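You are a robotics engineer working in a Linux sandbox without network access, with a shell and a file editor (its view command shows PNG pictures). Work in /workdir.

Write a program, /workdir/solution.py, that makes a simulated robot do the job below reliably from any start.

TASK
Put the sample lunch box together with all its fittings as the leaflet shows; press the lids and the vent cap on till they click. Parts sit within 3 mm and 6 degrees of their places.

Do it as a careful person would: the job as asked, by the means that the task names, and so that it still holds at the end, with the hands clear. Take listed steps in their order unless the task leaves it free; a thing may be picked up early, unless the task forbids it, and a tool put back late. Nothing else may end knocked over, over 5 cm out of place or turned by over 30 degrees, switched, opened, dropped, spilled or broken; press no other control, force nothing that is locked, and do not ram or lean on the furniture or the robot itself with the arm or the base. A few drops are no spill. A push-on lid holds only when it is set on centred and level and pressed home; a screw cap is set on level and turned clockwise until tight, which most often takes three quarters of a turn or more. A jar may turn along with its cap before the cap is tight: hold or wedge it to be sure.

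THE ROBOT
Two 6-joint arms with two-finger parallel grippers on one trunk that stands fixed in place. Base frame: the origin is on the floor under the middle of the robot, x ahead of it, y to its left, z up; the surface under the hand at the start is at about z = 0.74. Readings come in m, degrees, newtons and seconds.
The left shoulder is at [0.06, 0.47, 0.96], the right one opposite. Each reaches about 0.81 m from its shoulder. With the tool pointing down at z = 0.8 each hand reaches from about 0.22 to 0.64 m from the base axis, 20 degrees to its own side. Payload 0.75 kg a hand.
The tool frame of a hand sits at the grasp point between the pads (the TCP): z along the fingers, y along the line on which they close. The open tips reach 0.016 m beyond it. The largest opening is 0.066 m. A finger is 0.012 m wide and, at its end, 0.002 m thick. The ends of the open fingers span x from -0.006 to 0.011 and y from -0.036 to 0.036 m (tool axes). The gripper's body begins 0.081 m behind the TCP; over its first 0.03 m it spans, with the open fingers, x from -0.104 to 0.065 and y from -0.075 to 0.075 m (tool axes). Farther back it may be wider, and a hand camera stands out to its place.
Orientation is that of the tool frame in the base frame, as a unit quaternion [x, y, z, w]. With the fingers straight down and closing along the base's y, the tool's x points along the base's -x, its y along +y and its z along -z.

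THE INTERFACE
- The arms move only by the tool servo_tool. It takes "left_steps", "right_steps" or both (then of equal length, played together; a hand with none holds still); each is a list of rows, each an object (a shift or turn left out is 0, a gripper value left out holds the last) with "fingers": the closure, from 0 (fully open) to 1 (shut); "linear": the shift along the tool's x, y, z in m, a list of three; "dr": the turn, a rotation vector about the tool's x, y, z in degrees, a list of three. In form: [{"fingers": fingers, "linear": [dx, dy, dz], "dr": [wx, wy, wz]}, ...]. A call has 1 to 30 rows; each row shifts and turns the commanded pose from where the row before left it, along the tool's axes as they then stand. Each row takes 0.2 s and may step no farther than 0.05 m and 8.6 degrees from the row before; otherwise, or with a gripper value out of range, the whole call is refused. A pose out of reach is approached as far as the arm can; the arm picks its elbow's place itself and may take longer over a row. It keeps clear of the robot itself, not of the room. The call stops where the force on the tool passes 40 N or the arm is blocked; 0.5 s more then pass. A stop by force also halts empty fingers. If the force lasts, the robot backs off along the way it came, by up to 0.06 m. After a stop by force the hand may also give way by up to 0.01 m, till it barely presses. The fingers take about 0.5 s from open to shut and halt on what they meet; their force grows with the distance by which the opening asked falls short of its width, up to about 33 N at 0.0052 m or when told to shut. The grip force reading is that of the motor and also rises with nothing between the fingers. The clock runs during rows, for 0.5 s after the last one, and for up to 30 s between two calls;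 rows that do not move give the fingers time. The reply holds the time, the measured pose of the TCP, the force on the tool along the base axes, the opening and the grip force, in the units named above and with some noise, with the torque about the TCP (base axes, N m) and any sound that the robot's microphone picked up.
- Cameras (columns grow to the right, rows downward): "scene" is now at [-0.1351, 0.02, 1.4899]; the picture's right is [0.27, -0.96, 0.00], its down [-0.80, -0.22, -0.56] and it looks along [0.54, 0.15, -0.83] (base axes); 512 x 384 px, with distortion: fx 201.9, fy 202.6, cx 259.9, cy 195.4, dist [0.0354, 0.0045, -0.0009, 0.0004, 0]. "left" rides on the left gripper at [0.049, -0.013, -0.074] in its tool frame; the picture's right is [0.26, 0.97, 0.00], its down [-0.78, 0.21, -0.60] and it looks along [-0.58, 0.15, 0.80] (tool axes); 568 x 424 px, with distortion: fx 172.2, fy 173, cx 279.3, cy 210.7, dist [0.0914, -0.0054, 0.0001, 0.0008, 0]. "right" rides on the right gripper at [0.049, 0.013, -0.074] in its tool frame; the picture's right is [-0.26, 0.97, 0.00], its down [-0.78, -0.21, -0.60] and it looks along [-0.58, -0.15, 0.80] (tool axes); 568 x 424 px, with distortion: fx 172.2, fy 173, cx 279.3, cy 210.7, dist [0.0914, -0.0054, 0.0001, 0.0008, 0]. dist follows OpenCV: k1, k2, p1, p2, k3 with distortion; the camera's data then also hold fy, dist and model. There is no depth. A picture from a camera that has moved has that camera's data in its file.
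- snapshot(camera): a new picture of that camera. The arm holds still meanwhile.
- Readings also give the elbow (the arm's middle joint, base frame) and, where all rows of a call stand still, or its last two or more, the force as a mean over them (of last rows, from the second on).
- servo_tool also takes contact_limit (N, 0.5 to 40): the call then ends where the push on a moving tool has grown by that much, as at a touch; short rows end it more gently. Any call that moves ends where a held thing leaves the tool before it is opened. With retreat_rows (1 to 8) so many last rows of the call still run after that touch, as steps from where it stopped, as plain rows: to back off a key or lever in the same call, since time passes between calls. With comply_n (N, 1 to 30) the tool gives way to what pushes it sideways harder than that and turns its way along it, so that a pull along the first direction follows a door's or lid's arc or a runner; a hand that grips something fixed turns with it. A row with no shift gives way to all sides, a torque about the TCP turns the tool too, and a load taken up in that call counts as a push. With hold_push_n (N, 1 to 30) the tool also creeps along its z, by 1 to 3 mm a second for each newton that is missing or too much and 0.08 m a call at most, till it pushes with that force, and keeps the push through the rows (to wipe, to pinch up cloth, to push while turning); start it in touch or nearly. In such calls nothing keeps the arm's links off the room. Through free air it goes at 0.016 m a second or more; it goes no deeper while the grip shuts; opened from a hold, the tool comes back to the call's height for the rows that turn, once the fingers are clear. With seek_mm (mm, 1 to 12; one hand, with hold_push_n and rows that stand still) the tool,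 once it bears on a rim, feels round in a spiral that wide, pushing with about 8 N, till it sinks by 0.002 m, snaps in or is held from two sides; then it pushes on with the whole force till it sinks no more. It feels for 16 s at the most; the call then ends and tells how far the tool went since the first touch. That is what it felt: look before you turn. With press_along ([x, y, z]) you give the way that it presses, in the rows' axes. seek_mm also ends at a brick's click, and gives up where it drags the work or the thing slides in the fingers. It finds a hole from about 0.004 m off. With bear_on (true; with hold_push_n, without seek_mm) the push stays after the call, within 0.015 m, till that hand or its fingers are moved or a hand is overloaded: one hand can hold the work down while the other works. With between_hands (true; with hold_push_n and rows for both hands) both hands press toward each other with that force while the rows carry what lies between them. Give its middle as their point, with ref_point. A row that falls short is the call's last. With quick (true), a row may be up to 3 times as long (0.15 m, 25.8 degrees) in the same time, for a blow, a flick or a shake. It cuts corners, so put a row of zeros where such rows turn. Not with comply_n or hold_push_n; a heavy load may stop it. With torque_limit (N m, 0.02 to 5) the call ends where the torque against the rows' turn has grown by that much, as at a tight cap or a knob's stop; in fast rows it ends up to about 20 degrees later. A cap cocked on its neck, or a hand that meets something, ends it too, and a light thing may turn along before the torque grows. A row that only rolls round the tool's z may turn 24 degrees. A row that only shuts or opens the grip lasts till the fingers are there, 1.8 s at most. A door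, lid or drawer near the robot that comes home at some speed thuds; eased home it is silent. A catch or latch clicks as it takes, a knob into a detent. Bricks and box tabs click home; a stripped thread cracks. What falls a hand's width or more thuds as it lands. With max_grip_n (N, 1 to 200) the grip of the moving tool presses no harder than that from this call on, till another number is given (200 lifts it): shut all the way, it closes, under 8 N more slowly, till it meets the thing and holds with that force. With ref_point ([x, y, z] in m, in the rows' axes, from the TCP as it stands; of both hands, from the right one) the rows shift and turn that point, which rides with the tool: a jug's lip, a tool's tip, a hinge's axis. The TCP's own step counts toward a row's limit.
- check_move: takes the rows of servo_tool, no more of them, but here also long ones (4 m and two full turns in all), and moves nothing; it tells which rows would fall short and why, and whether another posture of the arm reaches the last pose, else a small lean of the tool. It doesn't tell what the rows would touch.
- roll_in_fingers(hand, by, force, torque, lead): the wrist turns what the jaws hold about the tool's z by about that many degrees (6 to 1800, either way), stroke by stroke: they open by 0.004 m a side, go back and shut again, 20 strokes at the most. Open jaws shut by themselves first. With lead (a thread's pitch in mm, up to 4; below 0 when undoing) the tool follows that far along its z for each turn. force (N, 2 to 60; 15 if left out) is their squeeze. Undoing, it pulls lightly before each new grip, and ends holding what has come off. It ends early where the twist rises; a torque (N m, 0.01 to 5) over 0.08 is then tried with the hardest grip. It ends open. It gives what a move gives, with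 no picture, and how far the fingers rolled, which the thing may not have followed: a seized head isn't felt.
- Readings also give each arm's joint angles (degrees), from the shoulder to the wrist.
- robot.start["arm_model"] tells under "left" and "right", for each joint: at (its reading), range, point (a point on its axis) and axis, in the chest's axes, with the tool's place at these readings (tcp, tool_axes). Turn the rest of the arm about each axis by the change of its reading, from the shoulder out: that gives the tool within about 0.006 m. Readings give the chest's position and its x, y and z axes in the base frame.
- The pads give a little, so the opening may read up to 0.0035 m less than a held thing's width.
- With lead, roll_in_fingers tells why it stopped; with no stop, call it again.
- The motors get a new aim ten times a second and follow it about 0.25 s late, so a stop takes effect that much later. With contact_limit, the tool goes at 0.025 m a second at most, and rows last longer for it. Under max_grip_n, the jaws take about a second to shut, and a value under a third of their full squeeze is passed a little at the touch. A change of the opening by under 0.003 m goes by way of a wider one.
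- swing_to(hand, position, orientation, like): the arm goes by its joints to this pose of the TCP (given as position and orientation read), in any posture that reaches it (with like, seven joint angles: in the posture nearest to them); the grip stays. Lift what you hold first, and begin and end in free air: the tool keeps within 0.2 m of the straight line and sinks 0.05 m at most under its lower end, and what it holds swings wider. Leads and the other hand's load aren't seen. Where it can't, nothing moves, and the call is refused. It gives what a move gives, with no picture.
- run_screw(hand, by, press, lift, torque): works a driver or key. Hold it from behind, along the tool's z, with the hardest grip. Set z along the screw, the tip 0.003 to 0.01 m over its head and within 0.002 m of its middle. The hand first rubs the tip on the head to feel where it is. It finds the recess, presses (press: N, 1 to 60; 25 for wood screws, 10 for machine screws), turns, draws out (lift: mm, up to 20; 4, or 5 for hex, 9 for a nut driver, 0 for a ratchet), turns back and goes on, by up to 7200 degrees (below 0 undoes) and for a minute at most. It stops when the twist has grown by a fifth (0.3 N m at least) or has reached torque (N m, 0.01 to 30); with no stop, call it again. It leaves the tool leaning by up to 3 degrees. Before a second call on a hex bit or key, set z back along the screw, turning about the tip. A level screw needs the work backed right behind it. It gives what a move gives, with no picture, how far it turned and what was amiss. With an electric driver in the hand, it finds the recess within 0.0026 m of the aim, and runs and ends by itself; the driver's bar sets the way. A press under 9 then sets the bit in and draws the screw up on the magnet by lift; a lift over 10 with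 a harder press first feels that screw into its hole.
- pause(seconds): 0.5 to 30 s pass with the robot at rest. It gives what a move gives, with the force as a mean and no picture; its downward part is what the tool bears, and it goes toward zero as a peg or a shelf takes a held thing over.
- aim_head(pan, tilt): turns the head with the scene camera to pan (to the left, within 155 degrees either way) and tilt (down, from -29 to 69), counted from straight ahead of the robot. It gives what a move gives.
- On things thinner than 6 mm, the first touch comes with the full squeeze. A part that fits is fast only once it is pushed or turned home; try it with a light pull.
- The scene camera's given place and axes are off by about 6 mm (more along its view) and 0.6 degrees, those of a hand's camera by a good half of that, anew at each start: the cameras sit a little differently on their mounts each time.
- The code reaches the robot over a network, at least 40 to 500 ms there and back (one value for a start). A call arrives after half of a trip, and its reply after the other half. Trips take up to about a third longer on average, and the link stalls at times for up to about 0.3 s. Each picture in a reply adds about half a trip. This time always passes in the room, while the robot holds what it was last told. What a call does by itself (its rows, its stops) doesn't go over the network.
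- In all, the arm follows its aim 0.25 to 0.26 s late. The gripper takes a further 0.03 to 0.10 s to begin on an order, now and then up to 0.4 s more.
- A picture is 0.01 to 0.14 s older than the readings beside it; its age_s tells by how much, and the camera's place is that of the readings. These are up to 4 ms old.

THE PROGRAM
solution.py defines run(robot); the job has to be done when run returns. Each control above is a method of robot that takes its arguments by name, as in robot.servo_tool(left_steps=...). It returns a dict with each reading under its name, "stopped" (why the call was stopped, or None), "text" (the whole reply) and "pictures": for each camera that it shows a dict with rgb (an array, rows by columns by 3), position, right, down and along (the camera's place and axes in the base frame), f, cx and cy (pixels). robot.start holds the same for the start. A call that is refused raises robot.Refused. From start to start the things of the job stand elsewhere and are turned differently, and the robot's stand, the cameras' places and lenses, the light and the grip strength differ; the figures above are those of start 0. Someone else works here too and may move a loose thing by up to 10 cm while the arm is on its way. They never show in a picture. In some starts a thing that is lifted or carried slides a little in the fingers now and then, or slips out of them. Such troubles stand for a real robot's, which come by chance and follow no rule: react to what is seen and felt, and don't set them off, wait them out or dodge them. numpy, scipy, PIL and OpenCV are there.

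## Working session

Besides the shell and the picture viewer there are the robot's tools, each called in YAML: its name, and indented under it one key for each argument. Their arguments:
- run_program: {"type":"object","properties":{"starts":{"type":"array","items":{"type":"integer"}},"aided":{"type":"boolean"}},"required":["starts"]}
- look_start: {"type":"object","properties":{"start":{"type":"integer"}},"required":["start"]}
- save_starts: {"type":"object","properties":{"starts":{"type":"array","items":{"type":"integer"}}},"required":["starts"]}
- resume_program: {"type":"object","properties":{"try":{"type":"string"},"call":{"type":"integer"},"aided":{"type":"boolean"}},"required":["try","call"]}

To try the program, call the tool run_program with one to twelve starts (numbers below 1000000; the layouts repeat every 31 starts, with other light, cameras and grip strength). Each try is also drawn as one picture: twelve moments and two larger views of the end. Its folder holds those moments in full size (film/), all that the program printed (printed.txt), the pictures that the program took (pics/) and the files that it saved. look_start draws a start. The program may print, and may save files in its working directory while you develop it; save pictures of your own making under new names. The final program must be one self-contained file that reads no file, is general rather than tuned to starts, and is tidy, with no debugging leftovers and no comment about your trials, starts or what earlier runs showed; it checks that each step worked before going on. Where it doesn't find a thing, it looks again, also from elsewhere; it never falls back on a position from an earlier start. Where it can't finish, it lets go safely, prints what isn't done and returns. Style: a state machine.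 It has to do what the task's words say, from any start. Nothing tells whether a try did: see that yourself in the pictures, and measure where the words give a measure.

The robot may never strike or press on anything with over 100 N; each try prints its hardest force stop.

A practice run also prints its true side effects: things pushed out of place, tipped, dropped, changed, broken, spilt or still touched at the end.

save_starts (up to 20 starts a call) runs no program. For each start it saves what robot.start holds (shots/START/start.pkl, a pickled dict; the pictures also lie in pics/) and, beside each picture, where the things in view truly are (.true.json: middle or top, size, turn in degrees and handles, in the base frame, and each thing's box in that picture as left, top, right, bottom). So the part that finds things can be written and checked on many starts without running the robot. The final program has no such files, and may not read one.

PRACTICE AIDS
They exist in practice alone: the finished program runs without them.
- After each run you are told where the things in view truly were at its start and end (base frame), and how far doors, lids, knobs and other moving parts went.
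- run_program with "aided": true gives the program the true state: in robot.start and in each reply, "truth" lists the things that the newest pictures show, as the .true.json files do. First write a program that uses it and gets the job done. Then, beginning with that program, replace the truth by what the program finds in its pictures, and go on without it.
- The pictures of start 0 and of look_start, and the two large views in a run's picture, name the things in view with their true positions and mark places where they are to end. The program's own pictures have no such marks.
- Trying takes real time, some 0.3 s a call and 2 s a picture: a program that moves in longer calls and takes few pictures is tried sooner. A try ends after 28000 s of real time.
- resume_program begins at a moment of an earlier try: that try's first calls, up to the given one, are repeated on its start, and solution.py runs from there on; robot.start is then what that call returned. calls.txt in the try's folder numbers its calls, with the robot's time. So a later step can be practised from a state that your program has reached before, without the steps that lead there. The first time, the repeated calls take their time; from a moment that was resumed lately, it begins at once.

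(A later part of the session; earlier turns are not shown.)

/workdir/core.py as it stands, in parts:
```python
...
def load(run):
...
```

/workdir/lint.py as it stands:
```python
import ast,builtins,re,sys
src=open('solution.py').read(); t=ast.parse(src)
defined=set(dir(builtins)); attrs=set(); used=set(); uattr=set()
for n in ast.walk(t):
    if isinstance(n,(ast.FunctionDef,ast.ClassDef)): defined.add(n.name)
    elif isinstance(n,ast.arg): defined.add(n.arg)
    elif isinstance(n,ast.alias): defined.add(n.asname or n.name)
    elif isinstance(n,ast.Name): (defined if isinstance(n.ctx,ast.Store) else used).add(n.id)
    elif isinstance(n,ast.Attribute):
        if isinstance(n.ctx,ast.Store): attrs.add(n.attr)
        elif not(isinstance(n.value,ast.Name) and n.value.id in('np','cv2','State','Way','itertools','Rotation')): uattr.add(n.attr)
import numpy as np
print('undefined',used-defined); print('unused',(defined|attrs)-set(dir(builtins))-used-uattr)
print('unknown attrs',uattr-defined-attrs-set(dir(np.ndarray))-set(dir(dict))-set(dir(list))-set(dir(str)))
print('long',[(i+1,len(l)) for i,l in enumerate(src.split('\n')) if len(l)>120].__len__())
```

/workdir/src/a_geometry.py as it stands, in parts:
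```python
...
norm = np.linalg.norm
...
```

run_program:
  starts: [283,258,260,238,239,240,241,242,243,244,245,246]

```text
start 283: the program ran to its end; ended at 1282 s after 685 calls; force stops 0; side effects: none; picture: runs/056_start283/film.png
truly, at the start (base frame, m): sample lunch box middle [0.521, 0.064, 0.771], turned -95.0 degrees; grooved divider middle [0.368, 0.283, 0.748], turned -89.0 degrees; short divider middle [0.434, 0.252, 0.762], turned -61.0 degrees; orange sauce pot middle [0.418, -0.079, 0.754], turned -70.0 degrees; purple sauce pot middle [0.348, -0.076, 0.754], turned -2.0 degrees; cutlery rest middle [0.637, 0.321, 0.744], turned -64.0 degrees; thick spoon middle [0.363, 0.071, 0.746], turned -81.0 degrees; thick fork middle [0.417, 0.038, 0.746], turned -93.0 degrees; orange pot lid middle [0.598, -0.124, 0.746], turned -133.0 degrees; purple pot lid middle [0.419, -0.193, 0.746], turned 80.0 degrees; lunch box lid middle [0.67, 0.06, 0.757], turned -90.0 degrees; vent cap middle [0.485, -0.086, 0.748], turned 18.0 degrees; divider holder middle [0.453, 0.263, 0.748], turned -61.0 degrees; two numeral middle [0.435, -0.267, 0.78], turned -90.0 degrees; seven numeral middle [0.435, -0.323, 0.78], turned -90.0 degrees; yuan sign middle [0.515, -0.267, 0.78], turned -90.0 degrees
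truly, at the end (base frame, m): sample lunch box middle [0.524, 0.062, 0.771], turned -93.0 degrees; grooved divider middle [0.524, 0.056, 0.761], turned -3.0 degrees; orange sauce pot middle [0.493, 0.012, 0.758], turned 107.0 degrees; cutlery rest middle [0.524, 0.062, 0.783], turned -93.0 degrees; thick spoon middle [0.511, 0.062, 0.789], turned -94.0 degrees; thick fork middle [0.538, 0.06, 0.789], turned -93.0 degrees; orange pot lid middle [0.493, 0.012, 0.77], turned -15.0 degrees; purple pot lid middle [0.55, 0.009, 0.77], turned 120.0 degrees; lunch box lid middle [0.524, 0.062, 0.813], turned -93.0 degrees; vent cap middle [0.524, 0.062, 0.83], turned 46.0 degrees; numeral rail middle [0.4, -0.51, 0.758], turned -90.0 degrees; seven numeral middle [0.435, -0.323, 0.78], turned -90.0 degrees; two numeral middle [0.435, -0.267, 0.78], turned -90.0 degrees; price stand base middle [0.525, -0.51, 0.751], turned -90.0 degrees; nine numeral middle [0.515, -0.323, 0.78], turned -90.0 degrees; lantern roof middle [0.455, 0.66, 0.775], turned -90.0 degrees
Setback: the purple pot is not where it was.
The lunch box is put together.

start 258: the program ran to its end; ended at 820 s after 454 calls; force stops 0; side effects: none; picture: runs/056_start258/film.png
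truly, at the start (base frame, m): sample lunch box middle [0.43, 0.01, 0.771], turned -90.0 degrees; grooved divider middle [0.36, 0.273, 0.744], turned 147.0 degrees; short divider middle [0.265, 0.202, 0.762], turned -90.0 degrees; orange sauce pot middle [0.327, -0.226, 0.754], turned 76.0 degrees; purple sauce pot middle [0.567, -0.145, 0.754], turned 19.0 degrees; cutlery rest middle [0.539, 0.248, 0.744], turned -78.0 degrees; thick spoon middle [0.249, -0.016, 0.746], turned -89.0 degrees; thick fork middle [0.315, -0.006, 0.746], turned -88.0 degrees; orange pot lid middle [0.32, -0.149, 0.746], turned 73.0 degrees; purple pot lid middle [0.574, -0.257, 0.746], turned -53.0 degrees; lunch box lid middle [0.57, 0.01, 0.757], turned -90.0 degrees; vent cap middle [0.437, -0.146, 0.748], turned -14.0 degrees; divider holder middle [0.287, 0.202, 0.748], turned -90.0 degrees; two numeral middle [0.335, -0.317, 0.78], turned -90.0 degrees; yuan sign middle [0.415, -0.317, 0.78], turned -90.0 degrees; seven numeral middle [0.335, -0.373, 0.78], turned -90.0 degrees
truly, at the end (base frame, m): sample lunch box middle [0.426, 0.007, 0.771], turned -90.0 degrees; grooved divider middle [0.426, 0.001, 0.761], turned 0.0 degrees; cutlery rest middle [0.427, 0.007, 0.783], turned -90.0 degrees; thick spoon middle [0.412, 0.007, 0.789], turned -89.0 degrees; thick fork middle [0.44, 0.008, 0.789], turned -90.0 degrees; orange pot lid middle [0.397, -0.045, 0.77], turned -102.0 degrees; purple pot lid middle [0.455, -0.044, 0.77], turned -54.0 degrees; lunch box lid middle [0.426, 0.007, 0.813], turned -89.0 degrees; vent cap middle [0.426, 0.007, 0.83], turned -34.0 degrees; seven numeral middle [0.335, -0.373, 0.78], turned -90.0 degrees; yellow pane middle [0.481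, 0.555, 0.811], turned -90.0 degrees; nine numeral middle [0.415, -0.373, 0.78], turned -90.0 degrees; numeral rail middle [0.3, -0.56, 0.758], turned -90.0 degrees; two numeral middle [0.335, -0.317, 0.78], turned -90.0 degrees; yellow pane middle [0.523, 0.555, 0.811], turned -90.0 degrees; lantern roof middle [0.355, 0.61, 0.775], turned -90.0 degrees
The lunch box is put together.

start 260: the program ran to its end; ended at 1043 s after 549 calls; force stops 0; side effects: none; picture: runs/056_start260/film.png
truly, at the start (base frame, m): sample lunch box middle [0.469, 0.002, 0.771], turned -93.0 degrees; grooved divider middle [0.555, 0.143, 0.744], turned 5.0 degrees; short divider middle [0.345, 0.214, 0.762], turned -75.0 degrees; orange sauce pot middle [0.541, -0.146, 0.754], turned 89.0 degrees; purple sauce pot middle [0.339, -0.211, 0.754], turned -165.0 degrees; cutlery rest middle [0.537, 0.292, 0.744], turned 58.0 degrees; thick spoon middle [0.306, 0.05, 0.746], turned -97.0 degrees; thick fork middle [0.363, 0.005, 0.746], turned -90.0 degrees; orange pot lid middle [0.63, -0.229, 0.746], turned 109.0 degrees; purple pot lid middle [0.321, -0.116, 0.746], turned -131.0 degrees; lunch box lid middle [0.62, 0.01, 0.757], turned -90.0 degrees; vent cap middle [0.465, -0.161, 0.748], turned -44.0 degrees; two numeral middle [0.385, -0.317, 0.78], turned -90.0 degrees; yuan sign middle [0.465, -0.317, 0.78], turned -90.0 degrees; seven numeral middle [0.385, -0.373, 0.78], turned -90.0 degrees; nine numeral middle [0.465, -0.373, 0.78], turned -90.0 degrees
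truly, at the end (base frame, m): sample lunch box middle [0.471, -0.006, 0.771], turned -91.0 degrees; grooved divider middle [0.471, -0.012, 0.761], turned -1.0 degrees; orange sauce pot middle [0.442, -0.056, 0.758], turned 59.0 degrees; cutlery rest middle [0.471, -0.007, 0.783], turned -91.0 degrees; thick spoon middle [0.458, -0.008, 0.789], turned -91.0 degrees; thick fork middle [0.484, -0.008, 0.789], turned -91.0 degrees; orange pot lid middle [0.442, -0.056, 0.77], turned 78.0 degrees; purple pot lid middle [0.499, -0.057, 0.77], turned 38.0 degrees; lunch box lid middle [0.471, -0.006, 0.813], turned -91.0 degrees; vent cap middle [0.471, -0.006, 0.83], turned 37.0 degrees; seven numeral middle [0.385, -0.373, 0.78], turned -90.0 degrees; numeral rail middle [0.35, -0.56, 0.758], turned -90.0 degrees; two numeral middle [0.385, -0.317, 0.78], turned -90.0 degrees; nine numeral middle [0.465, -0.373, 0.78], turned -90.0 degrees; yellow pane middle [0.531, 0.555, 0.811], turned -90.0 degrees; lantern roof middle [0.405, 0.61, 0.775], turned -90.0 degrees
Setback: the short divider can't be set down as it is held.
The lunch box is put together.

start 238: the program ran to its end; ended at 1433 s after 707 calls; force stops 0; side effects: none; picture: runs/056_start238/film.png
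truly, at the start (base frame, m): sample lunch box middle [0.43, 0.06, 0.771], turned -90.0 degrees; grooved divider middle [0.236, 0.211, 0.744], turned -86.0 degrees; short divider middle [0.316, 0.256, 0.762], turned -83.0 degrees; orange sauce pot middle [0.503, -0.082, 0.754], turned -103.0 degrees; purple sauce pot middle [0.328, -0.075, 0.754], turned 163.0 degrees; cutlery rest middle [0.547, 0.274, 0.744], turned -152.0 degrees; thick spoon middle [0.252, 0.048, 0.746], turned -85.0 degrees; thick fork middle [0.321, 0.087, 0.746], turned -89.0 degrees; orange pot lid middle [0.469, -0.183, 0.746], turned -172.0 degrees; purple pot lid middle [0.612, -0.092, 0.746], turned 103.0 degrees; lunch box lid middle [0.587, 0.083, 0.757], turned -89.0 degrees; vent cap middle [0.596, -0.161, 0.748], turned 126.0 degrees; divider holder middle [0.338, 0.258, 0.748], turned -83.0 degrees; two numeral middle [0.335, -0.267, 0.78], turned -90.0 degrees; yuan sign middle [0.415, -0.267, 0.78], turned -90.0 degrees; seven numeral middle [0.335, -0.323, 0.78], turned -90.0 degrees
truly, at the end (base frame, m): sample lunch box middle [0.439, 0.066, 0.771], turned -87.0 degrees; grooved divider middle [0.44, 0.061, 0.761], turned 3.0 degrees; orange sauce pot middle [0.413, 0.013, 0.758], turned -135.0 degrees; cutlery rest middle [0.439, 0.067, 0.783], turned 93.0 degrees; thick spoon middle [0.425, 0.065, 0.789], turned -86.0 degrees; thick fork middle [0.452, 0.067, 0.789], turned -86.0 degrees; orange pot lid middle [0.413, 0.013, 0.77], turned -179.0 degrees; purple pot lid middle [0.471, 0.016, 0.77], turned 72.0 degrees; lunch box lid middle [0.439, 0.066, 0.813], turned -87.0 degrees; vent cap middle [0.439, 0.066, 0.83], turned -156.0 degrees; numeral rail middle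 [0.3, -0.51, 0.758], turned -90.0 degrees; seven numeral middle [0.335, -0.323, 0.78], turned -90.0 degrees; price stand base middle [0.425, -0.51, 0.751], turned -90.0 degrees; yellow pane middle [0.482, 0.605, 0.811], turned -90.0 degrees; nine numeral middle [0.415, -0.323, 0.78], turned -90.0 degrees; yellow pane middle [0.523, 0.605, 0.811], turned -90.0 degrees
Setback: the fingers don't get down to the grooved divider.
Setback: the short divider doesn't go into its place.
The lunch box is put together.

start 239: the program ran to its end; ended at 859 s after 432 calls; force stops 0; side effects: none; picture: runs/056_start239/film.png
truly, at the start (base frame, m): sample lunch box middle [0.47, 0.051, 0.771], turned -92.0 degrees; grooved divider middle [0.297, 0.266, 0.757], turned 103.0 degrees; short divider middle [0.338, 0.25, 0.762], turned -90.0 degrees; orange sauce pot middle [0.473, -0.105, 0.754], turned -13.0 degrees; purple sauce pot middle [0.368, -0.182, 0.754], turned 67.0 degrees; cutlery rest middle [0.524, 0.332, 0.744], turned -31.0 degrees; thick spoon middle [0.301, 0.025, 0.746], turned -96.0 degrees; thick fork middle [0.376, 0.07, 0.746], turned -90.0 degrees; orange pot lid middle [0.605, -0.139, 0.746], turned -94.0 degrees; purple pot lid middle [0.302, -0.158, 0.746], turned -5.0 degrees; lunch box lid middle [0.62, 0.06, 0.757], turned -90.0 degrees; vent cap middle [0.308, -0.098, 0.748], turned -65.0 degrees; two numeral middle [0.385, -0.267, 0.78], turned -90.0 degrees; seven numeral middle [0.385, -0.323, 0.78], turned -90.0 degrees; yuan sign middle [0.465, -0.267, 0.78], turned -90.0 degrees; nine numeral middle [0.465, -0.323, 0.78], turned -90.0 degrees
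truly, at the end (base frame, m): sample lunch box middle [0.472, 0.048, 0.771], turned -91.0 degrees; grooved divider middle [0.472, 0.042, 0.761], turned -1.0 degrees; orange sauce pot middle [0.442, -0.002, 0.758], turned -4.0 degrees; cutlery rest middle [0.472, 0.048, 0.783], turned 89.0 degrees; thick spoon middle [0.459, 0.047, 0.789], turned -91.0 degrees; thick fork middle [0.486, 0.047, 0.789], turned -91.0 degrees; orange pot lid middle [0.442, -0.002, 0.77], turned 25.0 degrees; purple pot lid middle [0.5, -0.004, 0.77], turned 35.0 degrees; lunch box lid middle [0.472, 0.048, 0.813], turned -91.0 degrees; vent cap middle [0.472, 0.048, 0.83], turned -65.0 degrees; numeral rail middle [0.35, -0.51, 0.758], turned -90.0 degrees; seven numeral middle [0.385, -0.323, 0.78], turned -90.0 degrees; price stand base middle [0.475, -0.51, 0.751], turned -90.0 degrees; nine numeral middle [0.465, -0.323, 0.78], turned -90.0 degrees; yellow pane middle [0.532, 0.605, 0.811], turned -90.0 degrees; two numeral middle [0.385, -0.267, 0.78], turned -90.0 degrees
The lunch box is put together.

start 240: the program ran to its end; ended at 921 s after 514 calls; force stops 0; side effects: none; picture: runs/056_start240/film.png
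truly, at the start (base frame, m): sample lunch box middle [0.417, 0.014, 0.771], turned -88.0 degrees; grooved divider middle [0.388, 0.222, 0.762], turned 114.0 degrees; short divider middle [0.35, 0.205, 0.762], turned -66.0 degrees; orange sauce pot middle [0.311, -0.142, 0.754], turned 19.0 degrees; purple sauce pot middle [0.555, -0.23, 0.754], turned 73.0 degrees; cutlery rest middle [0.507, 0.219, 0.744], turned 87.0 degrees; thick spoon middle [0.267, -0.005, 0.746], turned 127.0 degrees; thick fork middle [0.481, -0.194, 0.746], turned -82.0 degrees; orange pot lid middle [0.378, -0.175, 0.746], turned -147.0 degrees; purple pot lid middle [0.59, -0.149, 0.746], turned 157.0 degrees; lunch box lid middle [0.573, -0.004, 0.757], turned -93.0 degrees; vent cap middle [0.236, -0.168, 0.748], turned -5.0 degrees; two numeral middle [0.335, -0.317, 0.78], turned -90.0 degrees; yuan sign middle [0.415, -0.317, 0.78], turned -90.0 degrees; seven numeral middle [0.335, -0.373, 0.78], turned -90.0 degrees; nine numeral middle [0.415, -0.373, 0.78], turned -90.0 degrees
truly, at the end (base frame, m): sample lunch box middle [0.393, 0.029, 0.771], turned -87.0 degrees; cutlery rest middle [0.393, 0.028, 0.783], turned 93.0 degrees; thick spoon middle [0.38, 0.026, 0.789], turned -87.0 degrees; thick fork middle [0.406, 0.03, 0.789], turned -87.0 degrees; orange pot lid middle [0.367, -0.023, 0.77], turned 38.0 degrees; purple pot lid middle [0.425, -0.021, 0.77], turned 121.0 degrees; lunch box lid middle [0.393, 0.029, 0.813], turned -87.0 degrees; vent cap middle [0.393, 0.029, 0.83], turned -100.0 degrees; seven numeral middle [0.335, -0.373, 0.78], turned -90.0 degrees; yellow pane middle [0.481, 0.555, 0.811], turned -90.0 degrees; nine numeral middle [0.415, -0.373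, 0.78], turned -90.0 degrees; numeral rail middle [0.3, -0.56, 0.758], turned -90.0 degrees; two numeral middle [0.335, -0.317, 0.78], turned -90.0 degrees; yellow pane middle [0.523, 0.555, 0.811], turned -90.0 degrees; lantern roof middle [0.355, 0.61, 0.775], turned -90.0 degrees; yuan sign middle [0.415, -0.317, 0.78], turned -90.0 degrees
Setback: the box is not where it was.
The lunch box is put together.

start 241: the program ran to its end; ended at 994 s after 555 calls; force stops 0; side effects: none; picture: runs/056_start241/film.png
truly, at the start (base frame, m): sample lunch box middle [0.51, 0.083, 0.771], turned -96.0 degrees; grooved divider middle [0.329, 0.264, 0.744], turned 91.0 degrees; short divider middle [0.393, 0.271, 0.762], turned -90.0 degrees; orange sauce pot middle [0.599, -0.144, 0.754], turned -119.0 degrees; purple sauce pot middle [0.508, -0.087, 0.754], turned -42.0 degrees; cutlery rest middle [0.636, 0.322, 0.744], turned 69.0 degrees; thick spoon middle [0.4, 0.109, 0.746], turned -89.0 degrees; thick fork middle [0.381, -0.176, 0.746], turned -93.0 degrees; orange pot lid middle [0.444, -0.173, 0.746], turned -105.0 degrees; purple pot lid middle [0.685, -0.154, 0.746], turned -147.0 degrees; lunch box lid middle [0.67, 0.06, 0.757], turned -90.0 degrees; vent cap middle [0.454, -0.058, 0.748], turned -8.0 degrees; two numeral middle [0.435, -0.267, 0.78], turned -90.0 degrees; seven numeral middle [0.435, -0.323, 0.78], turned -90.0 degrees; yuan sign middle [0.515, -0.267, 0.78], turned -90.0 degrees; nine numeral middle [0.515, -0.323, 0.78], turned -90.0 degrees
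truly, at the end (base frame, m): sample lunch box middle [0.506, 0.084, 0.771], turned -94.0 degrees; grooved divider middle [0.506, 0.079, 0.761], turned -4.0 degrees; orange sauce pot middle [0.474, 0.036, 0.758], turned -43.0 degrees; cutlery rest middle [0.506, 0.084, 0.783], turned -94.0 degrees; thick spoon middle [0.493, 0.085, 0.789], turned -94.0 degrees; thick fork middle [0.521, 0.081, 0.789], turned -94.0 degrees; orange pot lid middle [0.474, 0.036, 0.77], turned -138.0 degrees; purple pot lid middle [0.532, 0.031, 0.77], turned -10.0 degrees; lunch box lid middle [0.506, 0.084, 0.813], turned -94.0 degrees; vent cap middle [0.506, 0.084, 0.83], turned 30.0 degrees; numeral rail middle [0.4, -0.51, 0.758], turned -90.0 degrees; seven numeral middle [0.435, -0.323, 0.78], turned -90.0 degrees; two numeral middle [0.435, -0.267, 0.78], turned -90.0 degrees; nine numeral middle [0.515, -0.323, 0.78], turned -90.0 degrees; price stand base middle [0.525, -0.51, 0.751], turned -90.0 degrees; lantern roof middle [0.455, 0.66, 0.775], turned -90.0 degrees
Setback: the grooved divider lies differently.
The lunch box is put together.

start 242: the program ran to its end; ended at 887 s after 508 calls; force stops 0; side effects: none; picture: runs/056_start242/film.png
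truly, at the start (base frame, m): sample lunch box middle [0.48, 0.01, 0.771], turned -90.0 degrees; grooved divider middle [0.366, 0.198, 0.762], turned 78.0 degrees; short divider middle [0.325, 0.207, 0.762], turned -102.0 degrees; orange sauce pot middle [0.315, -0.117, 0.754], turned -17.0 degrees; purple sauce pot middle [0.355, -0.223, 0.754], turned -31.0 degrees; cutlery rest middle [0.55, 0.268, 0.744], turned 43.0 degrees; thick spoon middle [0.313, 0.015, 0.746], turned -103.0 degrees; thick fork middle [0.377, 0.005, 0.746], turned -96.0 degrees; orange pot lid middle [0.504, -0.152, 0.746], turned -31.0 degrees; purple pot lid middle [0.601, -0.163, 0.746], turned 49.0 degrees; lunch box lid middle [0.62, 0.01, 0.757], turned -90.0 degrees; vent cap middle [0.413, -0.209, 0.748], turned -137.0 degrees; divider holder middle [0.347, 0.202, 0.748], turned -102.0 degrees; two numeral middle [0.385, -0.317, 0.78], turned -90.0 degrees; seven numeral middle [0.385, -0.373, 0.78], turned -90.0 degrees; yuan sign middle [0.465, -0.317, 0.78], turned -90.0 degrees
truly, at the end (base frame, m): sample lunch box middle [0.478, 0.006, 0.771], turned -88.0 degrees; grooved divider middle [0.478, 0.001, 0.761], turned 2.0 degrees; orange sauce pot middle [0.451, -0.045, 0.758], turned 163.0 degrees; cutlery rest middle [0.478, 0.006, 0.783], turned -88.0 degrees; thick spoon middle [0.464, 0.005, 0.789], turned -88.0 degrees; thick fork middle [0.491, 0.006, 0.789], turned -89.0 degrees; orange pot lid middle [0.451, -0.045, 0.77], turned -43.0 degrees; purple pot lid middle [0.509, -0.044, 0.77], turned 9.0 degrees; lunch box lid middle [0.478, 0.006, 0.813], turned -88.0 degrees; vent cap middle [0.478, 0.006, 0.83], turned 15.0 degrees; seven numeral middle [0.385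, -0.373, 0.78], turned -90.0 degrees; numeral rail middle [0.35, -0.56, 0.758], turned -90.0 degrees; two numeral middle [0.385, -0.317, 0.78], turned -90.0 degrees; nine numeral middle [0.465, -0.373, 0.78], turned -90.0 degrees; yellow pane middle [0.531, 0.555, 0.811], turned -90.0 degrees; lantern roof middle [0.405, 0.61, 0.775], turned -90.0 degrees
The lunch box is put together.

start 243: the program ran to its end; ended at 792 s after 418 calls; force stops 0; side effects: none; picture: runs/056_start243/film.png
truly, at the start (base frame, m): sample lunch box middle [0.415, 0.01, 0.771], turned -91.0 degrees; grooved divider middle [0.424, 0.231, 0.757], turned 72.0 degrees; short divider middle [0.272, 0.214, 0.762], turned -98.0 degrees; orange sauce pot middle [0.347, -0.216, 0.754], turned -137.0 degrees; purple sauce pot middle [0.506, -0.202, 0.754], turned 18.0 degrees; cutlery rest middle [0.564, 0.245, 0.744], turned 33.0 degrees; thick spoon middle [0.523, 0.138, 0.746], turned -4.0 degrees; thick fork middle [0.303, 0.001, 0.746], turned -91.0 degrees; orange pot lid middle [0.383, -0.132, 0.746], turned 105.0 degrees; purple pot lid middle [0.504, -0.141, 0.746], turned 177.0 degrees; lunch box lid middle [0.57, 0.01, 0.757], turned -90.0 degrees; vent cap middle [0.288, -0.172, 0.748], turned -7.0 degrees; yuan sign middle [0.415, -0.317, 0.78], turned -90.0 degrees; two numeral middle [0.335, -0.317, 0.78], turned -90.0 degrees; four numeral middle [0.495, -0.317, 0.78], turned -90.0 degrees; nine numeral middle [0.415, -0.373, 0.78], turned -90.0 degrees
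truly, at the end (base frame, m): sample lunch box middle [0.416, 0.005, 0.771], turned -90.0 degrees; grooved divider middle [0.417, -0.001, 0.761], turned 0.0 degrees; orange sauce pot middle [0.387, -0.046, 0.758], turned -116.0 degrees; cutlery rest middle [0.417, 0.004, 0.783], turned 90.0 degrees; thick spoon middle [0.403, 0.004, 0.789], turned -91.0 degrees; thick fork middle [0.431, 0.003, 0.789], turned -90.0 degrees; orange pot lid middle [0.387, -0.046, 0.77], turned 55.0 degrees; purple pot lid middle [0.446, -0.046, 0.77], turned 83.0 degrees; lunch box lid middle [0.416, 0.005, 0.813], turned -90.0 degrees; vent cap middle [0.416, 0.005, 0.83], turned -79.0 degrees; seven numeral middle [0.335, -0.373, 0.78], turned -90.0 degrees; yellow pane middle [0.481, 0.555, 0.811], turned -90.0 degrees; nine numeral middle [0.415, -0.373, 0.78], turned -90.0 degrees; numeral rail middle [0.3, -0.56, 0.758], turned -90.0 degrees; two numeral middle [0.335, -0.317, 0.78], turned -90.0 degrees; yellow pane middle [0.523, 0.555, 0.811], turned -90.0 degrees
Setback: the cutlery rest is not where it was.
Setback: the cutlery rest lies differently.
The lunch box is put together.

start 244: the program ran to its end; ended at 876 s after 471 calls; force stops 0; side effects: none; picture: runs/056_start244/film.png
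truly, at the start (base frame, m): sample lunch box middle [0.464, 0.05, 0.771], turned -90.0 degrees; grooved divider middle [0.482, 0.283, 0.744], turned -85.0 degrees; short divider middle [0.331, 0.267, 0.762], turned -96.0 degrees; orange sauce pot middle [0.28, -0.152, 0.754], turned -89.0 degrees; purple sauce pot middle [0.343, -0.081, 0.754], turned 166.0 degrees; cutlery rest middle [0.614, 0.299, 0.744], turned 128.0 degrees; thick spoon middle [0.309, 0.101, 0.746], turned -89.0 degrees; thick fork middle [0.366, 0.07, 0.746], turned -93.0 degrees; orange pot lid middle [0.429, -0.136, 0.746], turned -4.0 degrees; purple pot lid middle [0.531, -0.154, 0.746], turned 164.0 degrees; lunch box lid middle [0.621, 0.078, 0.757], turned -95.0 degrees; vent cap middle [0.521, -0.094, 0.748], turned 49.0 degrees; two numeral middle [0.385, -0.267, 0.78], turned -90.0 degrees; seven numeral middle [0.385, -0.323, 0.78], turned -90.0 degrees; yuan sign middle [0.465, -0.267, 0.78], turned -90.0 degrees; nine numeral middle [0.465, -0.323, 0.78], turned -90.0 degrees
truly, at the end (base frame, m): sample lunch box middle [0.464, 0.049, 0.771], turned -90.0 degrees; grooved divider middle [0.465, 0.044, 0.761], turned 0.0 degrees; orange sauce pot middle [0.435, -0.003, 0.758], turned 148.0 degrees; cutlery rest middle [0.464, 0.048, 0.783], turned 90.0 degrees; thick spoon middle [0.45, 0.048, 0.789], turned -90.0 degrees; thick fork middle [0.479, 0.047, 0.789], turned -90.0 degrees; orange pot lid middle [0.435, -0.003, 0.77], turned 56.0 degrees; purple pot lid middle [0.493, -0.002, 0.77], turned 163.0 degrees; lunch box lid middle [0.464, 0.049, 0.813], turned -90.0 degrees; vent cap middle [0.464, 0.049, 0.83], turned 69.0 degrees; numeral rail middle [0.35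, -0.51, 0.758], turned -90.0 degrees; seven numeral middle [0.385, -0.323, 0.78], turned -90.0 degrees; price stand base middle [0.475, -0.51, 0.751], turned -90.0 degrees; yellow pane middle [0.532, 0.605, 0.811], turned -90.0 degrees; nine numeral middle [0.465, -0.323, 0.78], turned -90.0 degrees; two numeral middle [0.385, -0.267, 0.78], turned -90.0 degrees
Setback: the orange pot is not where it was.
The lunch box is put together.

start 245: the program ran to its end; ended at 977 s after 572 calls; force stops 0; side effects: none; picture: runs/056_start245/film.png
truly, at the start (base frame, m): sample lunch box middle [0.48, 0.01, 0.771], turned -90.0 degrees; grooved divider middle [0.426, 0.286, 0.744], turned -37.0 degrees; short divider middle [0.321, 0.186, 0.762], turned -89.0 degrees; orange sauce pot middle [0.37, -0.186, 0.754], turned 0.0 degrees; purple sauce pot middle [0.492, -0.198, 0.754], turned 157.0 degrees; cutlery rest middle [0.608, 0.214, 0.744], turned 31.0 degrees; thick spoon middle [0.309, -0.014, 0.746], turned -89.0 degrees; thick fork middle [0.377, 0.025, 0.746], turned -80.0 degrees; orange pot lid middle [0.295, -0.155, 0.746], turned 130.0 degrees; purple pot lid middle [0.583, -0.177, 0.746], turned -29.0 degrees; lunch box lid middle [0.62, 0.01, 0.757], turned -90.0 degrees; vent cap middle [0.469, -0.138, 0.748], turned 172.0 degrees; two numeral middle [0.385, -0.317, 0.78], turned -90.0 degrees; yuan sign middle [0.465, -0.317, 0.78], turned -90.0 degrees; seven numeral middle [0.385, -0.373, 0.78], turned -90.0 degrees; nine numeral middle [0.465, -0.373, 0.78], turned -90.0 degrees
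truly, at the end (base frame, m): sample lunch box middle [0.483, 0.007, 0.771], turned -89.0 degrees; grooved divider middle [0.483, 0.001, 0.761], turned 1.0 degrees; orange sauce pot middle [0.454, -0.044, 0.758], turned 179.0 degrees; cutlery rest middle [0.484, 0.007, 0.783], turned -89.0 degrees; thick spoon middle [0.47, 0.008, 0.789], turned -89.0 degrees; thick fork middle [0.497, 0.008, 0.789], turned -90.0 degrees; orange pot lid middle [0.454, -0.044, 0.77], turned -1.0 degrees; purple pot lid middle [0.513, -0.044, 0.77], turned -87.0 degrees; lunch box lid middle [0.483, 0.007, 0.813], turned -89.0 degrees; vent cap middle [0.483, 0.007, 0.83], turned 161.0 degrees; seven numeral middle [0.385, -0.373, 0.78], turned -90.0 degrees; numeral rail middle [0.35, -0.56, 0.758], turned -90.0 degrees; nine numeral middle [0.465, -0.373, 0.78], turned -90.0 degrees; two numeral middle [0.385, -0.317, 0.78], turned -90.0 degrees; yellow pane middle [0.532, 0.555, 0.811], turned -90.0 degrees; lantern roof middle [0.405, 0.61, 0.775], turned -90.0 degrees
Setback: the left arm was halted (stopped in row 8 (left hand): the held thing left the tool; the commanded pose is now the measured one).
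The lunch box is put together.

start 246: the program ran to its end; ended at 999 s after 497 calls; force stops 0; side effects: none; picture: runs/056_start246/film.png
truly, at the start (base frame, m): sample lunch box middle [0.48, 0.06, 0.771], turned -90.0 degrees; grooved divider middle [0.275, 0.259, 0.744], turned 95.0 degrees; short divider middle [0.347, 0.257, 0.762], turned -91.0 degrees; orange sauce pot middle [0.32, -0.146, 0.754], turned -167.0 degrees; purple sauce pot middle [0.572, -0.152, 0.754], turned 6.0 degrees; cutlery rest middle [0.551, 0.277, 0.744], turned -140.0 degrees; thick spoon middle [0.311, 0.017, 0.746], turned -104.0 degrees; thick fork middle [0.377, 0.072, 0.746], turned -89.0 degrees; orange pot lid middle [0.532, -0.082, 0.746], turned -72.0 degrees; purple pot lid middle [0.392, -0.105, 0.746], turned -124.0 degrees; lunch box lid middle [0.62, 0.06, 0.757], turned -90.0 degrees; vent cap middle [0.629, -0.099, 0.748], turned 175.0 degrees; divider holder middle [0.369, 0.257, 0.748], turned -91.0 degrees; two numeral middle [0.385, -0.267, 0.78], turned -90.0 degrees; seven numeral middle [0.385, -0.323, 0.78], turned -90.0 degrees; yuan sign middle [0.465, -0.267, 0.78], turned -90.0 degrees
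truly, at the end (base frame, m): sample lunch box middle [0.486, 0.063, 0.771], turned -89.0 degrees; grooved divider middle [0.487, 0.057, 0.761], turned 1.0 degrees; orange sauce pot middle [0.459, 0.011, 0.758], turned 124.0 degrees; cutlery rest middle [0.487, 0.062, 0.783], turned 91.0 degrees; thick spoon middle [0.473, 0.061, 0.789], turned -88.0 degrees; thick fork middle [0.5, 0.062, 0.789], turned -89.0 degrees; orange pot lid middle [0.459, 0.011, 0.77], turned -122.0 degrees; purple pot lid middle [0.516, 0.012, 0.77], turned -104.0 degrees; lunch box lid middle [0.486, 0.063, 0.813], turned -89.0 degrees; vent cap middle [0.486, 0.063, 0.83], turned -155.0 degrees; numeral rail middle [0.35, -0.51, 0.758], turned -90.0 degrees; seven numeral middle [0.385, -0.323, 0.78], turned -90.0 degrees; price stand base middle [0.475, -0.51, 0.751], turned -90.0 degrees; nine numeral middle [0.465, -0.323, 0.78], turned -90.0 degrees; two numeral middle [0.385, -0.267, 0.78], turned -90.0 degrees; yellow pane middle [0.532, 0.605, 0.811], turned -90.0 degrees
The lunch box is put together.
```

```bash
cd /workdir && cmp solution.py old/solution_056.py && python3 ev.py <<'E'
283 524 62 -93 524 56 524 62 511 62 538 60 493 12 550 9
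258 426 7 -90 426 1 427 7 412 7 440 8 397 -45 455 -44
260 471 -6 -91 471 -12 471 -7 458 -8 484 -8 442 -56 499 -57
238 439 66 -87 440 61 439 67 425 65 452 67 413 13 471 16
239 472 48 -91 472 42 472 48 459 47 486 47 442 -2 500 -4
240 393 29 -87 nan nan 393 28 380 26 406 30 367 -23 425 -21
241 506 84 -94 506 79 506 84 493 85 521 81 474 36 532 31
242 478 6 -88 478 1 478 6 464 5 491 6 451 -45 509 -44
243 416 5 -90 417 -1 417 4 403 4 431 3 387 -46 446 -46
244 464 49 -90 465 44 464 48 450 48 479 47 435 -3 493 -2
245 483 7 -89 483 1 484 7 470 8 497 8 454 -44 513 -44
246 486 63 -89 487 57 487 62 473 61 500 62 459 11 516 12
E
python3 inside.py 056_start283:524,62 056_start258:426,7 056_start260:471,-6 056_start238:439,66 056_start239:472,48 056_start240:393,29 056_start241:506,84 056_start242:478,6 056_start243:416,5 056_start244:464,49 056_start245:483,7 056_start246:486,63; cat ev.py; cat inside.py
```

```text
283 [0.6 0.  0.9 1.4 0.9 0.6] cutlery from rest [0.9 1.4]
258 [0.5 1.  0.4 1.1 1.  0. ] cutlery from rest [1.4 1.2]
260 [0.5 1.  2.3 1.9 1.  0.5] cutlery from rest [1.4 1. ]
238 [0.9 1.  0.5 0.6 0.6 0.7] cutlery from rest [1.4 0.9]
239 [0.5 0.  1.4 0.9 0.5 0.5] cutlery from rest [1.4 0.9]
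240 [nan 1.  2.4 0.6 0.5 0.7] cutlery from rest [1.4 1.4]
241 [0.6 0.  0.6 2.5 1.  0.6] cutlery from rest [0.6 2.5]
242 [0.5 0.  0.7 0.8 1.  0.2] cutlery from rest [0.7 0.8]
243 [1.1 1.4 1.2 2.4 0.  1. ] cutlery from rest [0.4 1.1]
244 [1.1 1.  1.1 2.4 1.  0. ] cutlery from rest [0.4 1.7]
245 [0.5 1.  1.4 0.9 1.  0.5] cutlery from rest [1.3 1. ]
246 [1.  1.4 1.9 1.3 1.2 0.5] cutlery from rest [0.9 0.6]
import sys,numpy as np
# start, box x y yaw, grooved x y, rest x y, spoon x y, fork x y, orange lid x y, purple lid x y
N=[(5.5,0),(0,0),(0,-13.6),(0,13.6),(51,-29),(51,29)]
for l in sys.stdin:
    v=list(map(float,l.split())); a=np.radians(v[3]); R=np.array([[np.cos(a),np.sin(a)],[-np.sin(a),np.cos(a)]])
    p=(np.reshape(v[4:],(-1,2))-v[1:3])@R.T; e=np.linalg.norm(p-N,axis=1); r=np.linalg.norm(p[2:4]-p[1]-N[2:4],axis=1)
    print(int(v[0]),e.round(1),'cutlery from rest',r.round(1))
# inside.py run_start:x,y ... : the last picture in which the short divider shows well in the box
import sys,glob,json,cv2,numpy as np
ims=[]
for a in sys.argv[1:]:
    r,xy=a.split(':'); c=np.r_[np.array(xy.split(','),float)/1000,.775]; C=[]
    u,v=np.meshgrid(np.linspace(.125,-.125,340),np.linspace(.095,-.095,258)); P=c+np.stack([v,u,0*u],-1)
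    for f in sorted(glob.glob(f'runs/{r}/pics/*t.json'),key=lambda f:int(f.split('/')[-1].split('_')[0])):
        j=json.load(open(f)); q=(P-j['position'])@np.array([j['right'],j['down'],j['along']]).T
        if q[...,2].min()<.01: continue
        x=q[...,:2]/q[...,2:]; r2=(x**2).sum(-1,keepdims=True); d=j.get('dist',[0,0]); x=x*(1+d[0]*r2+d[1]*r2**2)*j.get('f',j.get('fx'))+(j['cx'],j['cy'])
        im=cv2.remap(cv2.imread(f[:-4]+'png'),x.astype(np.float32),None,cv2.INTER_CUBIC); h=cv2.cvtColor(im,cv2.COLOR_BGR2HSV)[80:180,40:180]
        n=((abs(h[...,0].astype(int)-24)<7)&(h[...,1]>110)&(h[...,2]>40)).sum()
        w=((h[...,1]<40)&(h[...,2]>130)).mean()
        if n>350 and w<.15: C.append((f,im))
    f,im=C[-1]; cv2.putText(im,r[-3:]+' '+f.split('/')[-1][:-5],(3,14),0,.5,(0,255,0)); ims.append(im)
while len(ims)%4: ims.append(ims[0]*0)
cv2.imwrite('v/a.png',np.vstack([np.hstack(ims[i:i+4]) for i in range(0,len(ims),4)]))
```

View /workdir/v/a.png

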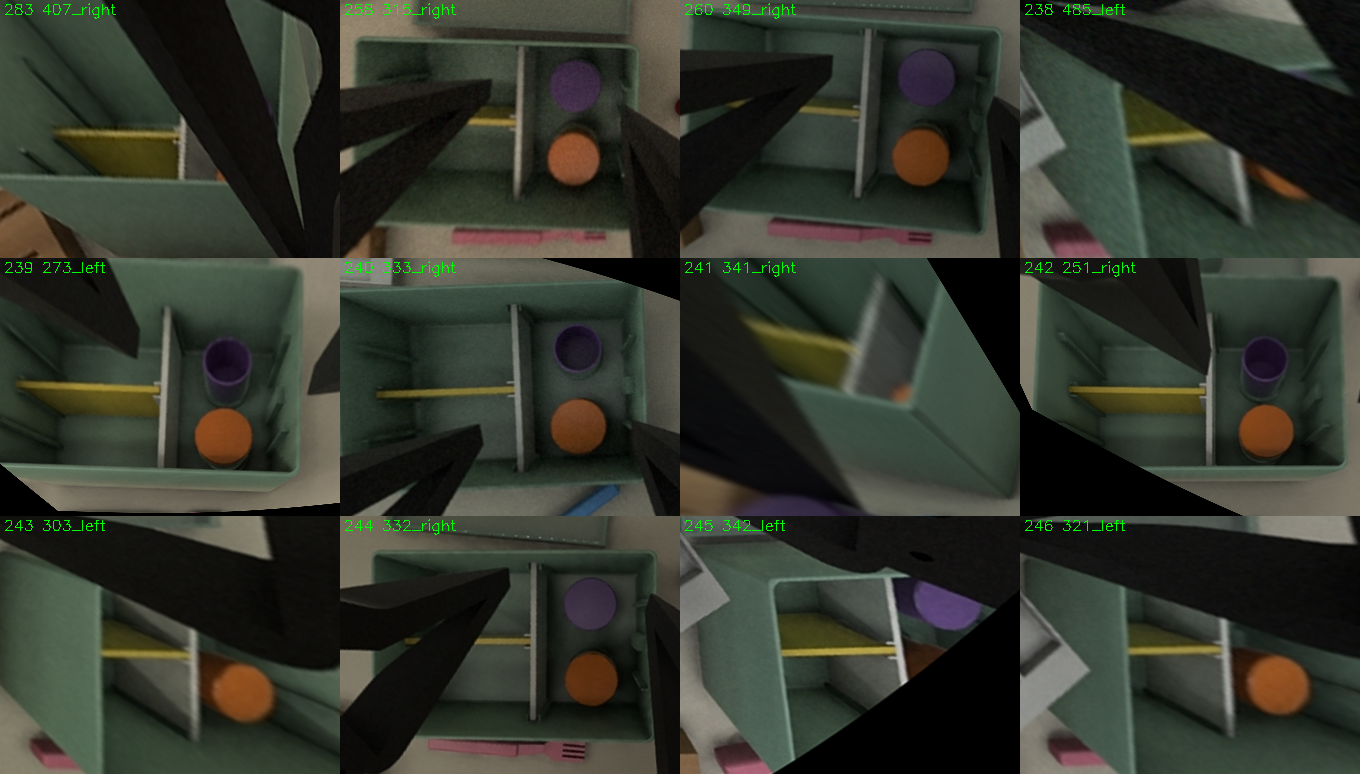

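```bash
cd /workdir && python3 lint.py; wc -l solution.py; grep -n -i -E "start [0-9]|trial|earlier run|debug|open\(|truth|imwrite|np\.save|pickle" solution.py | head; ls runs | grep ^056; ls runs/056_start240 | head; for s in 283 258 260 238 239 240 241 242 243 244 245 246; do echo "== $s"; cat runs/056_start$s/printed.txt; done
```

```text
undefined {'trouble'}
unused {'_', 'recover', 'choose', 'finish', 'check', 'approach', 'calibrate', 'press', 'release', 'inspect', 'review'}
unknown attrs {'svd', 'cholesky', 'solve', 'inv', 'as_quat', 'normal', 'support', 'multivariate_normal', 'as_rotvec', 'volume', 'swing_to', 'findall', 'neighbors', 'snapshot', 'simplices', 'default_rng', 'permutation', 'Refused', '_replace', 'servo_tool', 'query', 'as_matrix', 'integers', 'equations', 'setter'}
long 0
2305 solution.py
056_start238
056_start239
056_start240
056_start241
056_start242
056_start243
056_start244
056_start245
056_start246
056_start258
056_start260
056_start283
calls.txt
film
film.png
pics
printed.txt
solution.py
== 283
Setback: the purple pot is not where it was.
The lunch box is put together.
== 258
The lunch box is put together.
== 260
Setback: the short divider can't be set down as it is held.
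The lunch box is put together.
== 238
Setback: the fingers don't get down to the grooved divider.
Setback: the short divider doesn't go into its place.
The lunch box is put together.
== 239
The lunch box is put together.
== 240
Setback: the box is not where it was.
The lunch box is put together.
== 241
Setback: the grooved divider lies differently.
The lunch box is put together.
== 242
The lunch box is put together.
== 243
Setback: the cutlery rest is not where it was.
Setback: the cutlery rest lies differently.
The lunch box is put together.
== 244
Setback: the orange pot is not where it was.
The lunch box is put together.
== 245
Setback: the left arm was halted (stopped in row 8 (left hand): the held thing left the tool; the commanded pose is now the measured one).
The lunch box is put together.
== 246
The lunch box is put together.
```

```bash
cd /workdir && cat > inside2.py <<'E'
import sys,glob,json,cv2,numpy as np
ims=[]
for a in sys.argv[1:]:
    r,xy=a.split(':'); c=np.r_[np.array(xy.split(','),float)/1000,.775]; C=[]
    u,v=np.meshgrid(np.linspace(.125,-.125,340),np.linspace(.095,-.095,258)); P=c+np.stack([v,u,0*u],-1)
    for f in sorted(glob.glob(f'runs/{r}/pics/*t.json'),key=lambda f:int(f.split('/')[-1].split('_')[0])):
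        j=json.load(open(f))
        if np.linalg.norm(np.array(j['position'])[:2]-c[:2])>.075: continue
        q=(P-j['position'])@np.array([j['right'],j['down'],j['along']]).T
        if q[...,2].min()<.01: continue
        x=q[...,:2]/q[...,2:]; r2=(x**2).sum(-1,keepdims=True); d=j.get('dist',[0,0]); x=x*(1+d[0]*r2+d[1]*r2**2)*j.get('f',j.get('fx'))+(j['cx'],j['cy'])
        im=cv2.remap(cv2.imread(f[:-4]+'png'),x.astype(np.float32),None,cv2.INTER_CUBIC); h=cv2.cvtColor(im,cv2.COLOR_BGR2HSV)[80:180,40:180]
        n=((abs(h[...,0].astype(int)-24)<7)&(h[...,1]>110)&(h[...,2]>40)).sum()
        w=((h[...,1]<40)&(h[...,2]>130)).mean()
        if n>250 and w<.15: C.append((f,im))
    for f,im in C[-12::3]:
        cv2.putText(im,r[-3:]+' '+f.split('/')[-1][:-5],(3,14),0,.5,(0,255,0)); ims.append(im)
    while len(ims)%4: ims.append(ims[0]*0)
cv2.imwrite('v/a.png',np.vstack([np.hstack(ims[i:i+4]) for i in range(0,len(ims),4)]))
E
python3 inside2.py 056_start238:439,66 056_start241:506,84 056_start283:524,62
ls runs/056_start240/film
python3 - <<'E'
import cv2,numpy as np,glob
ims=[]
for s in (283,258,260,238,239,240,241,242,243,244,245,246):
    im=cv2.imread(f'/workdir/runs/056_start{s}/film.png'); 
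    if s==283: print(im.shape)
E
for s in 283 258 260 238 239 240 241 242 243 244 245 246; do echo "$s clicks $(grep -c -i click runs/056_start$s/calls.txt) thud $(grep -c -i thud runs/056_start$s/calls.txt)"; done; tail -3 runs/056_start240/calls.txt | cut -c1-300
```

```text
00_0s.png
01_28s.png
02_79s.png
03_106s.png
04_145s.png
05_227s.png
06_292s.png
07_405s.png
08_506s.png
09_632s.png
10_871s.png
11_921s.png
(1000, 1280, 3)
283 clicks 0 thud 0
258 clicks 0 thud 0
260 clicks 0 thud 0
238 clicks 0 thud 0
239 clicks 0 thud 0
240 clicks 0 thud 0
241 clicks 0 thud 0
242 clicks 0 thud 0
243 clicks 0 thud 0
244 clicks 0 thud 0
245 clicks 0 thud 0
246 clicks 0 thud 0
512 914.6 s snapshot
513 919.7 s servo_tool
514 920.5 s servo_tool
```

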